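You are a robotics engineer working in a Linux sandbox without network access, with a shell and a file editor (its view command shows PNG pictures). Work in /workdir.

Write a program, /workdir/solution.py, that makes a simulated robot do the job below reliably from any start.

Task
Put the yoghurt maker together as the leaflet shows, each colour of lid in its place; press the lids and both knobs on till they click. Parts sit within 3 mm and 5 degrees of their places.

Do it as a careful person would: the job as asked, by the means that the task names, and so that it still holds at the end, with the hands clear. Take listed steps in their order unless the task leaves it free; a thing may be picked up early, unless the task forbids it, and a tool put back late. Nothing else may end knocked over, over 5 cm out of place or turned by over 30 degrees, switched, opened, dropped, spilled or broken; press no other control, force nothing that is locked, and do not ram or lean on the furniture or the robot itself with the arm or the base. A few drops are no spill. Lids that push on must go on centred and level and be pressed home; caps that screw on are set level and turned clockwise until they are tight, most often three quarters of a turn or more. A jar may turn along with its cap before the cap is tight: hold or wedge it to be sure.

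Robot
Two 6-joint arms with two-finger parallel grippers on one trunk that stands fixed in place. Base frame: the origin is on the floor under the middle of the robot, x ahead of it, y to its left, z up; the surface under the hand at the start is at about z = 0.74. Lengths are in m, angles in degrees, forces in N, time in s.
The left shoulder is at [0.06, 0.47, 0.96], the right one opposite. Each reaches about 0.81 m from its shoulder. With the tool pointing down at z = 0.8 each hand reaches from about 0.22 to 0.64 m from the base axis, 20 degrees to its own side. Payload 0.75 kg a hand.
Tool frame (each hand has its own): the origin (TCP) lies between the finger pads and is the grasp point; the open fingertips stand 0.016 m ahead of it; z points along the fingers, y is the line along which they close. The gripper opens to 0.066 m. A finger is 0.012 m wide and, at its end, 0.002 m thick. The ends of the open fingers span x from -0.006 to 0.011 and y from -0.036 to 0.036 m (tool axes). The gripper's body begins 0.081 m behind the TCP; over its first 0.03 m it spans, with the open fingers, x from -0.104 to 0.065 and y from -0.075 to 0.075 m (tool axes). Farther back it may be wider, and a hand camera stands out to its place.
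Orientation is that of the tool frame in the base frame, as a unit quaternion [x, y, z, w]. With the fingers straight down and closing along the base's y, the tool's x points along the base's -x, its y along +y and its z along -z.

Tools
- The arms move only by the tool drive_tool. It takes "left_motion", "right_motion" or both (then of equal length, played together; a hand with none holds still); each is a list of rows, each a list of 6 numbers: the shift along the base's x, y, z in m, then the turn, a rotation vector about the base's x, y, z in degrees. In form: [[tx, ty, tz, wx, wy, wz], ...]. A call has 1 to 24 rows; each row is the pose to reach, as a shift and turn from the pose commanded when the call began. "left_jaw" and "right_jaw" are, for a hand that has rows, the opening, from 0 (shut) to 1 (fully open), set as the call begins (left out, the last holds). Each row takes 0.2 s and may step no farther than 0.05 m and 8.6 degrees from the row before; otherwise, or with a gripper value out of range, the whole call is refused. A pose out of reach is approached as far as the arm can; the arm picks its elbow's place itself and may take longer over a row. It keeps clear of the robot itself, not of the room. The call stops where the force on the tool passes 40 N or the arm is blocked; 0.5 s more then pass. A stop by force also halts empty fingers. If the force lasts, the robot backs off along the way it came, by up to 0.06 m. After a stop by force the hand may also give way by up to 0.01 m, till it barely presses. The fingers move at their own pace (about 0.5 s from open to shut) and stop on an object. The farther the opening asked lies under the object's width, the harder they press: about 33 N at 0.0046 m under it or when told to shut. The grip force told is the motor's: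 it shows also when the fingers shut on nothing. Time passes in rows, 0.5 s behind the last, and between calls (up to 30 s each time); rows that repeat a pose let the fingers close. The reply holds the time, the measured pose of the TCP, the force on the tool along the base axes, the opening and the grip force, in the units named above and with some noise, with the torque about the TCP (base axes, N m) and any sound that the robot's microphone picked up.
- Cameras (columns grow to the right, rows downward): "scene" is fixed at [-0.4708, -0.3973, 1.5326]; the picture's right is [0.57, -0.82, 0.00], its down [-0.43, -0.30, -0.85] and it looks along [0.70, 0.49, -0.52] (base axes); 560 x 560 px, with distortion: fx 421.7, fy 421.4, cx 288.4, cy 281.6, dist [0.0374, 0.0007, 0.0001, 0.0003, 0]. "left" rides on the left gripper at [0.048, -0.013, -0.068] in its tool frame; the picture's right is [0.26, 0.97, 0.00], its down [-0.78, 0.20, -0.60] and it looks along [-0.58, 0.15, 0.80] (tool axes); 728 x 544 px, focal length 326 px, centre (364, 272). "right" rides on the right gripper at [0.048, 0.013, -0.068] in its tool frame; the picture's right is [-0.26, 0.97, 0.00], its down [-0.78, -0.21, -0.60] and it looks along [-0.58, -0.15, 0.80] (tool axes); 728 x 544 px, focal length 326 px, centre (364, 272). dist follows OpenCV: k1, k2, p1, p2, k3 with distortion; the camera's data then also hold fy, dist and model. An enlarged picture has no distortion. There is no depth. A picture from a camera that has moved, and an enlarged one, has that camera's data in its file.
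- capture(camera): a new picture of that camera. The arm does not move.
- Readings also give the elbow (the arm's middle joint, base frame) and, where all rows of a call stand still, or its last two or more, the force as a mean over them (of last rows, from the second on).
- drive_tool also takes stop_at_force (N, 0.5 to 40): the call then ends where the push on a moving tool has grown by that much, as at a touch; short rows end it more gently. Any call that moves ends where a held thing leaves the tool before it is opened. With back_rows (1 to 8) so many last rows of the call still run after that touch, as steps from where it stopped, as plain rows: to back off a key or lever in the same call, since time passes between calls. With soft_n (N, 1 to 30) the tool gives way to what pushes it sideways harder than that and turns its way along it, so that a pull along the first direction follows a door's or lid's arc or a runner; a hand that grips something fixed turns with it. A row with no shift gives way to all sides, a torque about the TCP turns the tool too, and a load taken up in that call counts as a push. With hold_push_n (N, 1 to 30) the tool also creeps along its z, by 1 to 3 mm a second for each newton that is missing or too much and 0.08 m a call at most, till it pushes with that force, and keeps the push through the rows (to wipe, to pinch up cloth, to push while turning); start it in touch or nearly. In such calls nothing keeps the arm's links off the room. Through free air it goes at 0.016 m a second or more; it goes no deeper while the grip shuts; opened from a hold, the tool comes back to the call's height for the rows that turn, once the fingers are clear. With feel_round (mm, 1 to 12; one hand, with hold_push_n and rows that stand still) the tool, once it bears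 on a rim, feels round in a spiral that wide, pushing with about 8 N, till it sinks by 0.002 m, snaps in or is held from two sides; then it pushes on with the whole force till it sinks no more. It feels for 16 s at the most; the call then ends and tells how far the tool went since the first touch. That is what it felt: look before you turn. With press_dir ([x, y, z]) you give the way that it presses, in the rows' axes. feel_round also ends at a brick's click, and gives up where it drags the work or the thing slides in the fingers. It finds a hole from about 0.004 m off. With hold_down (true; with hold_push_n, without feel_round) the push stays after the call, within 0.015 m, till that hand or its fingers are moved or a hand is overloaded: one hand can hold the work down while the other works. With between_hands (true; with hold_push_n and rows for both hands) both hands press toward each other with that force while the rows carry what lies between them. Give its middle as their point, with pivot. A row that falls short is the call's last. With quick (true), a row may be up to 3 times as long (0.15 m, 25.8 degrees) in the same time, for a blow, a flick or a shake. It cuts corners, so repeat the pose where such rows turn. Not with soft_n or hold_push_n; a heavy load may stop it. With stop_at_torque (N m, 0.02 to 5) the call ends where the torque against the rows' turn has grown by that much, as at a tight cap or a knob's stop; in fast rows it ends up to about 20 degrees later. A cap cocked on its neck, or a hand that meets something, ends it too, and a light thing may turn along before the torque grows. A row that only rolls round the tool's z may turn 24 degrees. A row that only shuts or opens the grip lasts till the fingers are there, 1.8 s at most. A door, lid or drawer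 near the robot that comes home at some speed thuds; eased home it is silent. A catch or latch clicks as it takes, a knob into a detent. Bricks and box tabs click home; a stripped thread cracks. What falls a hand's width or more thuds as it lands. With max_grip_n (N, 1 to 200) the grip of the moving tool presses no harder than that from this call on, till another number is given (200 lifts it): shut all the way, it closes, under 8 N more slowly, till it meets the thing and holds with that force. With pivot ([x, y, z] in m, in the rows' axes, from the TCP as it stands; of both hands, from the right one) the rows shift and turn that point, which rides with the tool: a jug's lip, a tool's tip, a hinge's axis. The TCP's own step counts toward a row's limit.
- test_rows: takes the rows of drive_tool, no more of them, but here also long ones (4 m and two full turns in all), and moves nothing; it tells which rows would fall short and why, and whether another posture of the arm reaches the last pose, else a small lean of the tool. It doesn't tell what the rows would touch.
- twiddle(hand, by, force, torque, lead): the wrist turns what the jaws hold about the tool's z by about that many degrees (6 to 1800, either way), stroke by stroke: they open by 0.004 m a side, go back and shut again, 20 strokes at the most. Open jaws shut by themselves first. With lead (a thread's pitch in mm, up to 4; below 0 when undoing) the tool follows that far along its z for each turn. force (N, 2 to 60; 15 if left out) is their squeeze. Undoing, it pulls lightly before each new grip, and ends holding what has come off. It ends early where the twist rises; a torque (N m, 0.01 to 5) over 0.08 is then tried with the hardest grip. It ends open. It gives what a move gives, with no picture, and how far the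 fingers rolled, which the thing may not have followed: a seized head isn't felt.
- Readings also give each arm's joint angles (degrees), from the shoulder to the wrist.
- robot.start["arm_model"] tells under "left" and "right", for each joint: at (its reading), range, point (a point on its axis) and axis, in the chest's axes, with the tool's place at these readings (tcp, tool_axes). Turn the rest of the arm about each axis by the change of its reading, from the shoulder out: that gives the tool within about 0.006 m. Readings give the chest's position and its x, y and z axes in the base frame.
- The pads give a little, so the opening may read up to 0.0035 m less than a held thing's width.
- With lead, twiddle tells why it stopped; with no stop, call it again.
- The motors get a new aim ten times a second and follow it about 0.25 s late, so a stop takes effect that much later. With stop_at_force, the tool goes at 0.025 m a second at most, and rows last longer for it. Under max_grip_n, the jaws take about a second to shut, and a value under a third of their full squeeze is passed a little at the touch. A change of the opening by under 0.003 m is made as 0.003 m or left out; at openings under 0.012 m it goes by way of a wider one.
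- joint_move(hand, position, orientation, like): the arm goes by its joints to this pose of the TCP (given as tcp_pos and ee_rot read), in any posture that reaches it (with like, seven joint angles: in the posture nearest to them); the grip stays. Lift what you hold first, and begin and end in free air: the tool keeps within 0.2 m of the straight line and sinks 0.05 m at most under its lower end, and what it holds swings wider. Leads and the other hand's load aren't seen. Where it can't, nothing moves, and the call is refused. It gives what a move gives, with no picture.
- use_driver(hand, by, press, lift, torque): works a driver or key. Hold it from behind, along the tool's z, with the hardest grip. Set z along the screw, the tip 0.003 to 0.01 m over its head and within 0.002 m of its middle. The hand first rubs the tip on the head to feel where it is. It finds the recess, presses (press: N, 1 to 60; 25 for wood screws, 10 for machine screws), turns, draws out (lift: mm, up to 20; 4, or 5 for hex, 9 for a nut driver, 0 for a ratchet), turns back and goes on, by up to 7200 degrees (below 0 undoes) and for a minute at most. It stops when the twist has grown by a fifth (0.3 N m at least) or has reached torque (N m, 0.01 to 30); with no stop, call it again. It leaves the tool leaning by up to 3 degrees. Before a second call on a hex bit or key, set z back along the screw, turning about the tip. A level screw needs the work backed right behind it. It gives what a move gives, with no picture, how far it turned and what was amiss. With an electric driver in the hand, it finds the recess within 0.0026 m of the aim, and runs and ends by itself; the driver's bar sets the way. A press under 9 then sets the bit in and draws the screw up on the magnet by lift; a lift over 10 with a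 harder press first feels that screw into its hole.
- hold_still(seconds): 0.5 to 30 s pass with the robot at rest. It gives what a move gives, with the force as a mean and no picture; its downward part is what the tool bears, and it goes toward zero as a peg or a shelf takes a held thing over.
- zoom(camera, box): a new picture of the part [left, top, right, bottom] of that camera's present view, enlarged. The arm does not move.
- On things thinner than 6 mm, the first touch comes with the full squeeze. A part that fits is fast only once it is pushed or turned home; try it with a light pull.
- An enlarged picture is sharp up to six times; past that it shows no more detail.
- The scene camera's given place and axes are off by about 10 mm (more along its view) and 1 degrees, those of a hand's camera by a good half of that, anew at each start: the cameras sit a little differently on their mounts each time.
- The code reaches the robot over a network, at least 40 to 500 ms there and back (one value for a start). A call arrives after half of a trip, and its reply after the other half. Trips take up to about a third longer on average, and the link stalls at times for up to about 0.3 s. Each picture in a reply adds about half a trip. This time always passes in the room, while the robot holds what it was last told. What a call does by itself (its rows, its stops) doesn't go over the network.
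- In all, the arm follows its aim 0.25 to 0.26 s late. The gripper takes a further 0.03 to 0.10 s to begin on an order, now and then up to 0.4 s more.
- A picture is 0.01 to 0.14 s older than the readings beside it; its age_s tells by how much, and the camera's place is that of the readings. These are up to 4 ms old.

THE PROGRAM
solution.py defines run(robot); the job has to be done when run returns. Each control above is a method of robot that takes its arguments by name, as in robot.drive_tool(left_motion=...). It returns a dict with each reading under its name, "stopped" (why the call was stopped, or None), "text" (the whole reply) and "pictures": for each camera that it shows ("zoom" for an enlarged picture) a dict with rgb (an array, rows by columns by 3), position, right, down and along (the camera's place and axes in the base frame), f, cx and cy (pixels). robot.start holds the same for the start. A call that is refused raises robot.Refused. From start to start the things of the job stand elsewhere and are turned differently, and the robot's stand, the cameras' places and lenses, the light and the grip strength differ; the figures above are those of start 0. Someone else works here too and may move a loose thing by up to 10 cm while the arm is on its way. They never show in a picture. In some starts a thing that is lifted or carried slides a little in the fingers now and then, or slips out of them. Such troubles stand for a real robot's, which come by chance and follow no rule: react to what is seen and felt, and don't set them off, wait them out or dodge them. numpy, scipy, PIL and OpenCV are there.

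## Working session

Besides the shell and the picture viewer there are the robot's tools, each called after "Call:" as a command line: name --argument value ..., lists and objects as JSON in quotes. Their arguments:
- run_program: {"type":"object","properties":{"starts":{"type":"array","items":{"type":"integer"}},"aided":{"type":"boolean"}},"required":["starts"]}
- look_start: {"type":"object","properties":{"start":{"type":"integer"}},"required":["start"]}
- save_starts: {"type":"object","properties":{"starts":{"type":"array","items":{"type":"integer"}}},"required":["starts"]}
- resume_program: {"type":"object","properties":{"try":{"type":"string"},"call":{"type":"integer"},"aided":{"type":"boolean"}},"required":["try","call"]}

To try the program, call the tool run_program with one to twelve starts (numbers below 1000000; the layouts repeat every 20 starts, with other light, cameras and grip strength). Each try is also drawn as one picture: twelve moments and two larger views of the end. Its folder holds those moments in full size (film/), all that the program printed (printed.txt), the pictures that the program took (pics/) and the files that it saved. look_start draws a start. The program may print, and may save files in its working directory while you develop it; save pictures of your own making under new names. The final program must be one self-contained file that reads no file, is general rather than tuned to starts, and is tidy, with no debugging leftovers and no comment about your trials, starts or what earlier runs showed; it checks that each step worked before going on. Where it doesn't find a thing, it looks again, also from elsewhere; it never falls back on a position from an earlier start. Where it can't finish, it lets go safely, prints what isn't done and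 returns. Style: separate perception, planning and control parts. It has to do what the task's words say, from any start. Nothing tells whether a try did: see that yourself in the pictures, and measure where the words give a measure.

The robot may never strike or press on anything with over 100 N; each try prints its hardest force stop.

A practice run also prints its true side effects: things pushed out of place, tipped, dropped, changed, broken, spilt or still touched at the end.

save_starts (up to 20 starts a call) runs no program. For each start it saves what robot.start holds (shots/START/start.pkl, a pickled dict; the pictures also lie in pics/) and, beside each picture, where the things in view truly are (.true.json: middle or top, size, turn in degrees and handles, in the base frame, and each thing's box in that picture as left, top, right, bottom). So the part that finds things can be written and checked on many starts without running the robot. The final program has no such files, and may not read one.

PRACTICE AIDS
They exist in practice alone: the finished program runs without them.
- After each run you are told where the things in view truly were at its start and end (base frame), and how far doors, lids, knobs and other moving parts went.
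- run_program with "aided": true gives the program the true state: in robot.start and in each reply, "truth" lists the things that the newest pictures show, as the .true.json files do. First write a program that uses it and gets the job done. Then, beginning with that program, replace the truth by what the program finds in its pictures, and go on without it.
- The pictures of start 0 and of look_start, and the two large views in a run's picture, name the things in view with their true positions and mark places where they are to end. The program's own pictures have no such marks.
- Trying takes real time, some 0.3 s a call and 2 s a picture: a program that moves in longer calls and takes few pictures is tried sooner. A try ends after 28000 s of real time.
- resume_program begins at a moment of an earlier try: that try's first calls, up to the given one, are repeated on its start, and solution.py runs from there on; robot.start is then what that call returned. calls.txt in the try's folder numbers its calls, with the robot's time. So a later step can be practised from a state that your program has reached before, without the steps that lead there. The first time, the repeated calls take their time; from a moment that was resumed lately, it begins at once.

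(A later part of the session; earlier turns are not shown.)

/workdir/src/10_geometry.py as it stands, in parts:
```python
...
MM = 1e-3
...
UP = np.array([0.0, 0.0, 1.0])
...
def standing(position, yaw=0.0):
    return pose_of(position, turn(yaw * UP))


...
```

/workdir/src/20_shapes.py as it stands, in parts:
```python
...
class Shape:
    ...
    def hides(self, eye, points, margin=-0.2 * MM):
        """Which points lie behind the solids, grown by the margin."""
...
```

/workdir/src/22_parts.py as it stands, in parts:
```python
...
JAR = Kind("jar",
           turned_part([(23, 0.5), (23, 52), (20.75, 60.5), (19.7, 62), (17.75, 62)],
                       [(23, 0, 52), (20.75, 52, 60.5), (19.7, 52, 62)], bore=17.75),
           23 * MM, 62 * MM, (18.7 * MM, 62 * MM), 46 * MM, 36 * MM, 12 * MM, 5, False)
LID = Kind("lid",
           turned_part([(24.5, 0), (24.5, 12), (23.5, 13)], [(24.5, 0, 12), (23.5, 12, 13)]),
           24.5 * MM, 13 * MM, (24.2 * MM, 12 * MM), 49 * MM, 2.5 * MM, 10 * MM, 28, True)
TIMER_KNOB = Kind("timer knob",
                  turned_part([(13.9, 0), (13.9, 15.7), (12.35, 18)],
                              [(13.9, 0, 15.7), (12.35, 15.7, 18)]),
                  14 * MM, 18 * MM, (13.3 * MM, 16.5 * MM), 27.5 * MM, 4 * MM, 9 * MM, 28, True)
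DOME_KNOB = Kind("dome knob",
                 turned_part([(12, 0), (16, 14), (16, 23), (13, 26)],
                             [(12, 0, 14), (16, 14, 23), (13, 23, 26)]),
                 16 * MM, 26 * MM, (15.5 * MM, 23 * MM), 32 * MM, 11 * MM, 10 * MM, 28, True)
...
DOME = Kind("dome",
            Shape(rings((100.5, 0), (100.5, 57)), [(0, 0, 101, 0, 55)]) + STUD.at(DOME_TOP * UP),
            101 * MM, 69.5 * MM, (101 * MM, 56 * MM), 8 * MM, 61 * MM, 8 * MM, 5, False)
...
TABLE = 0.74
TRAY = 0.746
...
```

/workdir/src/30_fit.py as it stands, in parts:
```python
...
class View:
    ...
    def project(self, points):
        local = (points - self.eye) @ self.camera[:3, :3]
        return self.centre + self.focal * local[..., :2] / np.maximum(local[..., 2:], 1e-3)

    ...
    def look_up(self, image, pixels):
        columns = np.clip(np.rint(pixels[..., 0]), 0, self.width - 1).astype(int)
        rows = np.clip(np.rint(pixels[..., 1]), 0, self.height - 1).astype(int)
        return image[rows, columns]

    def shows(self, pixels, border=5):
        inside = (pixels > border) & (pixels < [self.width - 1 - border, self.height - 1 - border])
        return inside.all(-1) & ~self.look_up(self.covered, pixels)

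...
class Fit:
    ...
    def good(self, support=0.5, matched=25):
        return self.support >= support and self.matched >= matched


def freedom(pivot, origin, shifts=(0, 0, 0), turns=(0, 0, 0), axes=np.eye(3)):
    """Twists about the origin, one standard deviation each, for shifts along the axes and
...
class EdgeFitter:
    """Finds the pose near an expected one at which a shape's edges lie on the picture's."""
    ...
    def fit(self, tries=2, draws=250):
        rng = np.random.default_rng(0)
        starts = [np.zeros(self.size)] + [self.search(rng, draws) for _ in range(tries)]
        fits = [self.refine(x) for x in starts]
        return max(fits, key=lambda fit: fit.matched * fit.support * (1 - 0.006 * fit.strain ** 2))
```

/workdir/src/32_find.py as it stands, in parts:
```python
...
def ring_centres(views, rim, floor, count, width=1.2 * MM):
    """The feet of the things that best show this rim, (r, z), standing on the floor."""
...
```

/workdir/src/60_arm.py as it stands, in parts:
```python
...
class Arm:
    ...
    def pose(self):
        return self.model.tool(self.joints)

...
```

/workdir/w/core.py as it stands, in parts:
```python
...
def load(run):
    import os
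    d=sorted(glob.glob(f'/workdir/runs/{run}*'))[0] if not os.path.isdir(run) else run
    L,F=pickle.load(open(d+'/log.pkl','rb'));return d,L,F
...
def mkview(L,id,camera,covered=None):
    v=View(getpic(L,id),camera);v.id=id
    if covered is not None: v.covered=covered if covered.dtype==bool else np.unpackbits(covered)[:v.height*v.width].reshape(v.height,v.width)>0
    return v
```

View /workdir/w/a.png

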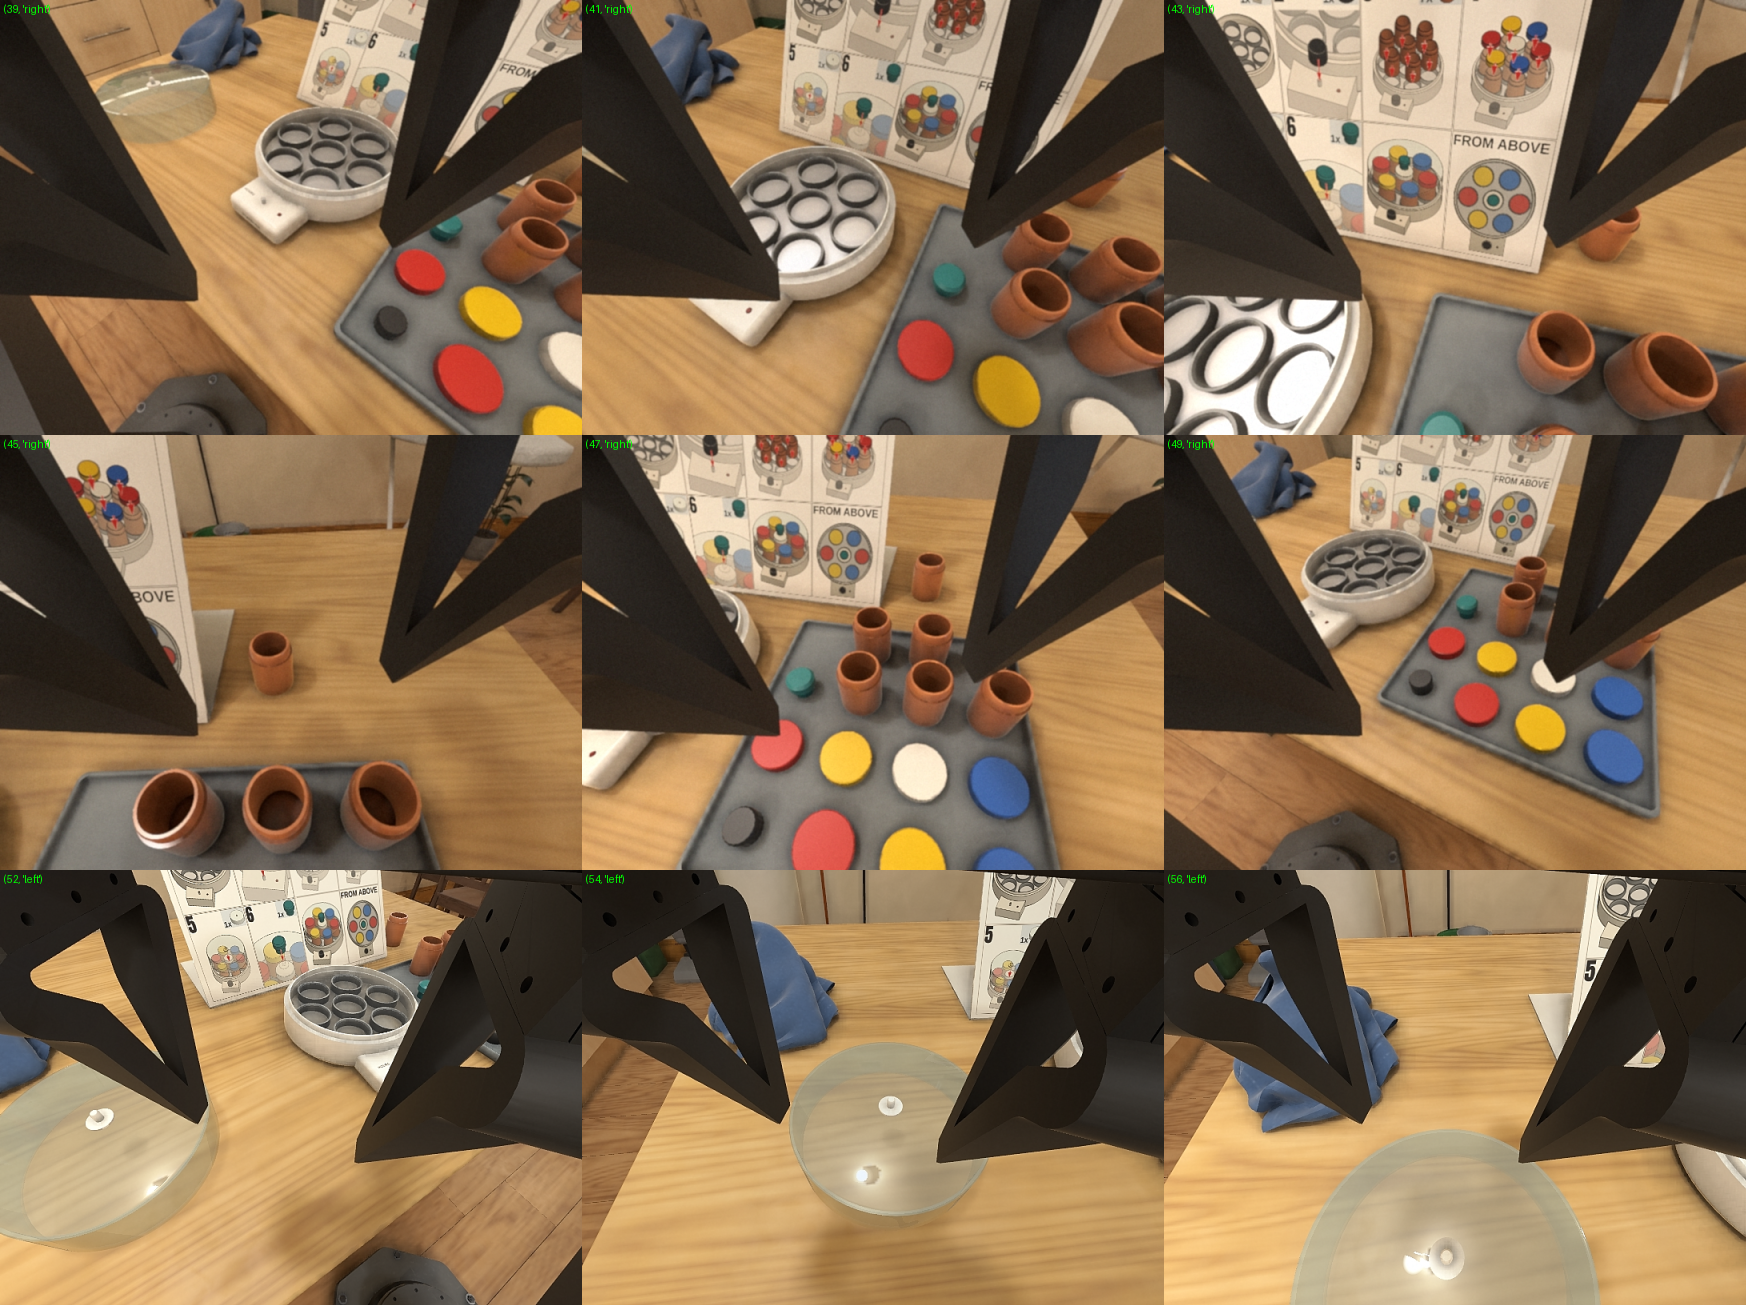

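```bash
cd /workdir && cat > w/s4.py <<'EOF'
from core import *
import time
def face(kind):
    a=np.linspace(0,2*np.pi,24,endpoint=False);ring=np.c_[np.cos(a),np.sin(a),0*a]
    if kind is JAR: return np.vstack([ring*23*MM+[0,0,z*MM] for z in (25,35,45)]+[ring*19*MM+[0,0,62*MM]])
    return np.vstack([ring*kind.radius*s+[0,0,kind.height] for s in (0.3,0.6)])
for run in sorted(glob.glob('runs/011*')):
    d,L,F=load(run);out,base,leaf,tour=pickle.load(open(d+'/survey.pkl','rb'))
    V=[mkview(L,*o) for o in out];T=L[0]['r']['truth']
    print(run)
    for k,n in ((JAR,10),(LID,9),(TIMER_KNOB,3),(DOME_KNOB,3),(DOME,2)):
        C=ring_centres(V,k.rim,TRAY if k is not DOME else TABLE,n)
        for c in C:
            res=[];cols=[]
            for v in V:
                if not v.shows(v.project(c+k.height*UP)):continue
                f=EdgeFitter(v,k.shape,standing(c),freedom(c,c,[2*MM,2*MM,4*MM]),spacing=4).fit(1,100)
                res.append(f)
                p=face(k);eye=v.eye-f.pose[:3,3];p=p[~k.shape.hides(eye,p,-0.5*MM)]+f.pose[:3,3];u=v.project(p);u=u[v.shows(u)]
                if len(u)>5 and f.good(0.4,15):cols.append(np.median(v.look_up(v.lab,u),0))
            if sys.argv[1] in run or k is not JAR and k is not LID or min([f.support for f in res],default=0)<0.4:
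              print('  ',k.name,c[:2],' '.join(f'{f.support:.2f}/{f.matched}/{f.pose[2,3]*1e3:.0f}' for f in res),np.round(np.median(cols,0)) if cols else None)
            elif k is LID and cols: print('     ',np.round(np.median(cols,0)),end='')
EOF
python3 w/s4.py start10
```

```text
runs/011_start1
   jar [ 0.49 -0.24] 0.48/62/745 0.58/107/745 0.51/65/745 0.48/60/744 0.39/19/746 [27. 12. 15.]
   jar [ 0.5  -0.09] 0.51/46/746 0.54/93/745 0.82/80/747 0.48/48/744 0.39/33/744 [33. 12. 19.]
   jar [ 0.27 -0.25] 0.37/72/743 None
   jar [ 0.33 -0.31] 0.35/68/745 None
   jar [ 0.27 -0.31] 0.30/60/743 None
      [64.  5. 55.]      [42. 36. 25.]      [67.  1. 14.]      [41. 35. 24.]      [ 32.   6. -29.]      [63.  4. 50.]      [ 32.   5. -28.]   lid [0.37 0.06] 0.55/24/745 0.30/24/747 0.31/18/758 [80.  1. 11.]
   lid [0.42 0.09] 0.50/34/757 0.39/34/759 [62.  1. 10.]
   timer knob [ 0.42 -0.09] 0.54/29/749 0.61/39/745 0.43/20/751 0.50/13/748 0.48/10/748 [ 44. -15.   2.]
   timer knob [ 0.28 -0.1 ] 0.76/48/744 0.78/36/744 [33.  0.  6.]
   timer knob [ 0.35 -0.18] 0.13/8/744 0.17/8/745 0.31/10/749 None
   dome knob [ 0.42 -0.1 ] 0.91/62/745 0.74/56/747 0.87/52/746 0.97/32/745 0.88/22/745 [ 41. -17.   0.]
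   dome knob [0.37 0.05] 0.37/18/747 0.26/16/748 0.34/22/747 None
   dome knob [0.41 0.15] 0.49/17/746 0.32/22/745 [57.  0.  9.]
   dome [0.35 0.36] 0.69/132/739 0.62/158/738 [52.  2. 21.]
   dome [0.41 0.09] 0.38/62/735 0.46/118/739 [37.  1.  7.]
runs/011_start10
   jar [ 0.59 -0.34] 0.52/58/745 0.85/152/747 0.79/178/747 0.55/76/746 [37. 17. 22.]
   jar [ 0.53 -0.27] 0.58/67/745 0.67/108/745 0.68/114/745 0.72/81/746 [42. 20. 26.]
   jar [ 0.59 -0.27] 0.46/42/746 0.46/43/745 0.77/157/746 0.76/156/747 0.52/71/745 0.49/46/745 0.77/34/745 [43. 18. 23.]
   jar [ 0.53 -0.34] 0.60/64/747 0.66/111/745 [42. 20. 25.]
   jar [ 0.36 -0.33] 0.36/67/747 None
   jar [ 0.36 -0.39] 0.36/63/747 None
   jar [ 0.59 -0.41] 0.79/170/746 [40. 13. 17.]
   jar [ 0.73 -0.32] 0.53/83/745 0.49/47/746 0.67/31/741 [47. 20. 33.]
   jar [ 0.53 -0.41] 0.64/79/745 [43. 20. 26.]
   jar [ 0.44 -0.33] 0.39/78/746 None
   lid [ 0.45 -0.27] 0.81/71/746 0.63/67/747 0.66/74/749 0.76/66/747 [78.  7. 72.]
   lid [ 0.45 -0.2 ] 0.75/69/746 0.54/62/748 0.69/59/747 0.76/62/747 [48. 54. 38.]
   lid [ 0.38 -0.27] 0.72/73/746 0.49/36/748 0.75/77/747 [49. 55. 38.]
   lid [ 0.45 -0.34] 0.60/68/749 [95.  0. 16.]
   lid [ 0.38 -0.34] 0.69/71/748 [77.  8. 75.]
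   lid [ 0.45 -0.41] 0.70/74/748 0.76/64/747 [ 42.   6. -36.]
   lid [ 0.38 -0.41] 0.73/70/747 [ 44.   6. -36.]
   lid [ 0.6  -0.42] 0.49/57/747 [19. 15. 20.]
   lid [ 0.37 -0.19] 0.21/23/745 0.35/26/745 0.37/35/746 None
   timer knob [ 0.38 -0.2 ] 0.76/47/743 0.73/46/747 0.82/45/745 [35.  2.  5.]
   timer knob [ 0.53 -0.19] 0.43/26/751 0.52/28/751 0.42/15/745 [ 48. -22.  -0.]
   timer knob [ 0.6  -0.41] 0.32/22/745 None
   dome knob [ 0.52 -0.2 ] 0.75/54/746 0.90/60/746 0.88/43/746 [ 48. -22.  -0.]
   dome knob [ 0.54 -0.02] 0.35/17/744 0.30/19/749 0.17/12/748 0.47/17/748 0.56/23/746 [57.  1.  7.]
   dome knob [0.6  0.01] 0.38/15/745 0.25/13/746 0.41/14/747 0.42/16/745 [52.  0.  6.]
   dome [0.48 0.33] 0.55/71/737 0.61/127/738 0.79/250/738 0.63/162/738 [67.  2. 21.]
   dome [ 0.53 -0.03] 0.55/116/737 0.54/127/736 0.27/27/738 0.51/106/739 0.50/87/737 [44.  2.  7.]
runs/011_start14
   jar [0.41 0.01] 0.27/35/751 0.29/33/745 None
   jar [0.49 0.14] 0.48/43/748 0.50/63/750 0.24/28/747 [35.  2.  7.]
      [69. 10. 62.]      [77.  9. 70.]      [50. 54. 38.]      [ 42.   5. -32.]      [76.  4. 16.]      [43. 49. 35.]      [ 41.   6. -32.]   lid [0.59 0.1 ] 0.59/29/756 0.48/30/754 0.57/21/757 0.34/20/752 [44.  2.  8.]
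   lid [0.54 0.04] 0.34/21/745 0.35/22/745 0.29/21/752 0.46/21/746 0.56/35/750 0.51/18/749 [48.  5. 12.]
   timer knob [ 0.52 -0.05] 0.51/19/748 0.43/23/747 0.47/27/748 0.48/14/747 0.38/11/751 [ 55. -24.   3.]
   timer knob [ 0.38 -0.05] 0.75/42/745 0.79/48/745 0.88/29/744 [35.  2.  7.]
   timer knob [ 0.68 -0.06] 0.47/7/745 0.40/14/746 0.45/13/745 0.40/12/744 0.43/10/744 0.50/11/745 None
   dome knob [ 0.52 -0.05] 0.94/48/744 0.86/57/745 0.82/60/745 0.88/35/743 0.89/33/746 [ 52. -24.   2.]
   dome knob [0.53 0.12] 0.45/18/747 0.62/13/747 0.41/21/745 0.35/22/748 [46.  3.  9.]
   dome knob [0.59 0.09] 0.39/14/745 0.39/17/746 0.36/10/747 0.39/16/748 None
   dome [0.5  0.38] 0.70/76/737 0.77/126/739 0.81/264/739 0.73/206/739 [55.  6. 20.]
   dome [0.51 0.12] 0.47/96/734 0.58/134/737 0.39/41/738 [28.  2.  6.]
runs/011_start3
   jar [ 0.27 -0.25] 0.35/70/744 None
      [64.  9. 58.]      [42. 41. 27.]      [71.  5. 15.]      [41. 40. 27.]      [64.  8. 53.]      [ 31.   6. -28.]      [ 31.   5. -27.]      [68.  4. 10.]   lid [ 0.43 -0.31] 0.38/33/744 0.51/57/744 0.43/40/735 [17. 12. 13.]
   timer knob [ 0.42 -0.1 ] 0.55/30/750 0.63/39/744 0.43/20/752 0.36/14/747 [ 43. -14.   2.]
   timer knob [ 0.28 -0.1 ] 0.81/51/745 0.75/24/745 [31.  2.  6.]
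   timer knob [ 0.28 -0.11] 0.70/46/750 0.53/17/756 [31.  2.  5.]
   dome knob [ 0.42 -0.1 ] 0.87/59/745 0.83/62/747 0.75/46/747 0.96/54/745 [ 41. -15.   1.]
   dome knob [0.35 0.13] 0.56/14/746 0.46/32/745 0.48/20/750 [58.  4. 12.]
   dome knob [0.41 0.09] 0.50/24/746 0.39/25/746 0.35/17/745 [61.  3. 10.]
   dome [0.43 0.32] 0.66/66/738 0.65/164/739 0.70/253/739 [48.  4. 18.]
   dome [0.4 0.1] 0.54/100/734 0.50/138/741 [35.  2.  7.]
runs/011_start8
   jar [ 0.28 -0.26] 0.38/75/745 None
   jar [ 0.28 -0.31] 0.33/64/743 None
      [68.  9. 56.]      [43. 42. 28.]      [75.  5. 15.]      [44. 41. 27.]      [ 33.   6. -30.]      [68.  8. 54.]      [ 33.   6. -28.]      [75.  4.  9.]   lid [ 0.43 -0.31] 0.31/26/736 0.48/54/746 0.35/28/745 [7. 8. 7.]
   timer knob [ 0.43 -0.1 ] 0.55/30/750 0.65/40/744 0.57/27/750 0.41/16/750 [ 43. -15.   1.]
   timer knob [ 0.28 -0.1 ] 0.78/49/744 0.74/28/745 [34.  2.  5.]
   timer knob [ 0.28 -0.11] 0.68/44/750 0.46/17/755 [34.  2.  5.]
   dome knob [ 0.42 -0.1 ] 0.91/62/746 0.83/60/746 0.85/53/746 0.96/53/746 [ 43. -15.   1.]
   dome knob [0.39 0.04] 0.37/22/745 0.28/17/746 0.36/22/746 None
   dome knob [0.51 0.09] 0.38/16/746 0.42/8/747 0.43/23/749 0.33/18/746 [54.  4. 13.]
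   dome [0.4  0.32] 0.76/184/739 0.68/198/739 [59.  5. 22.]
   dome [0.43 0.07] 0.50/115/734 0.56/134/738 [40.  2.  8.]
```

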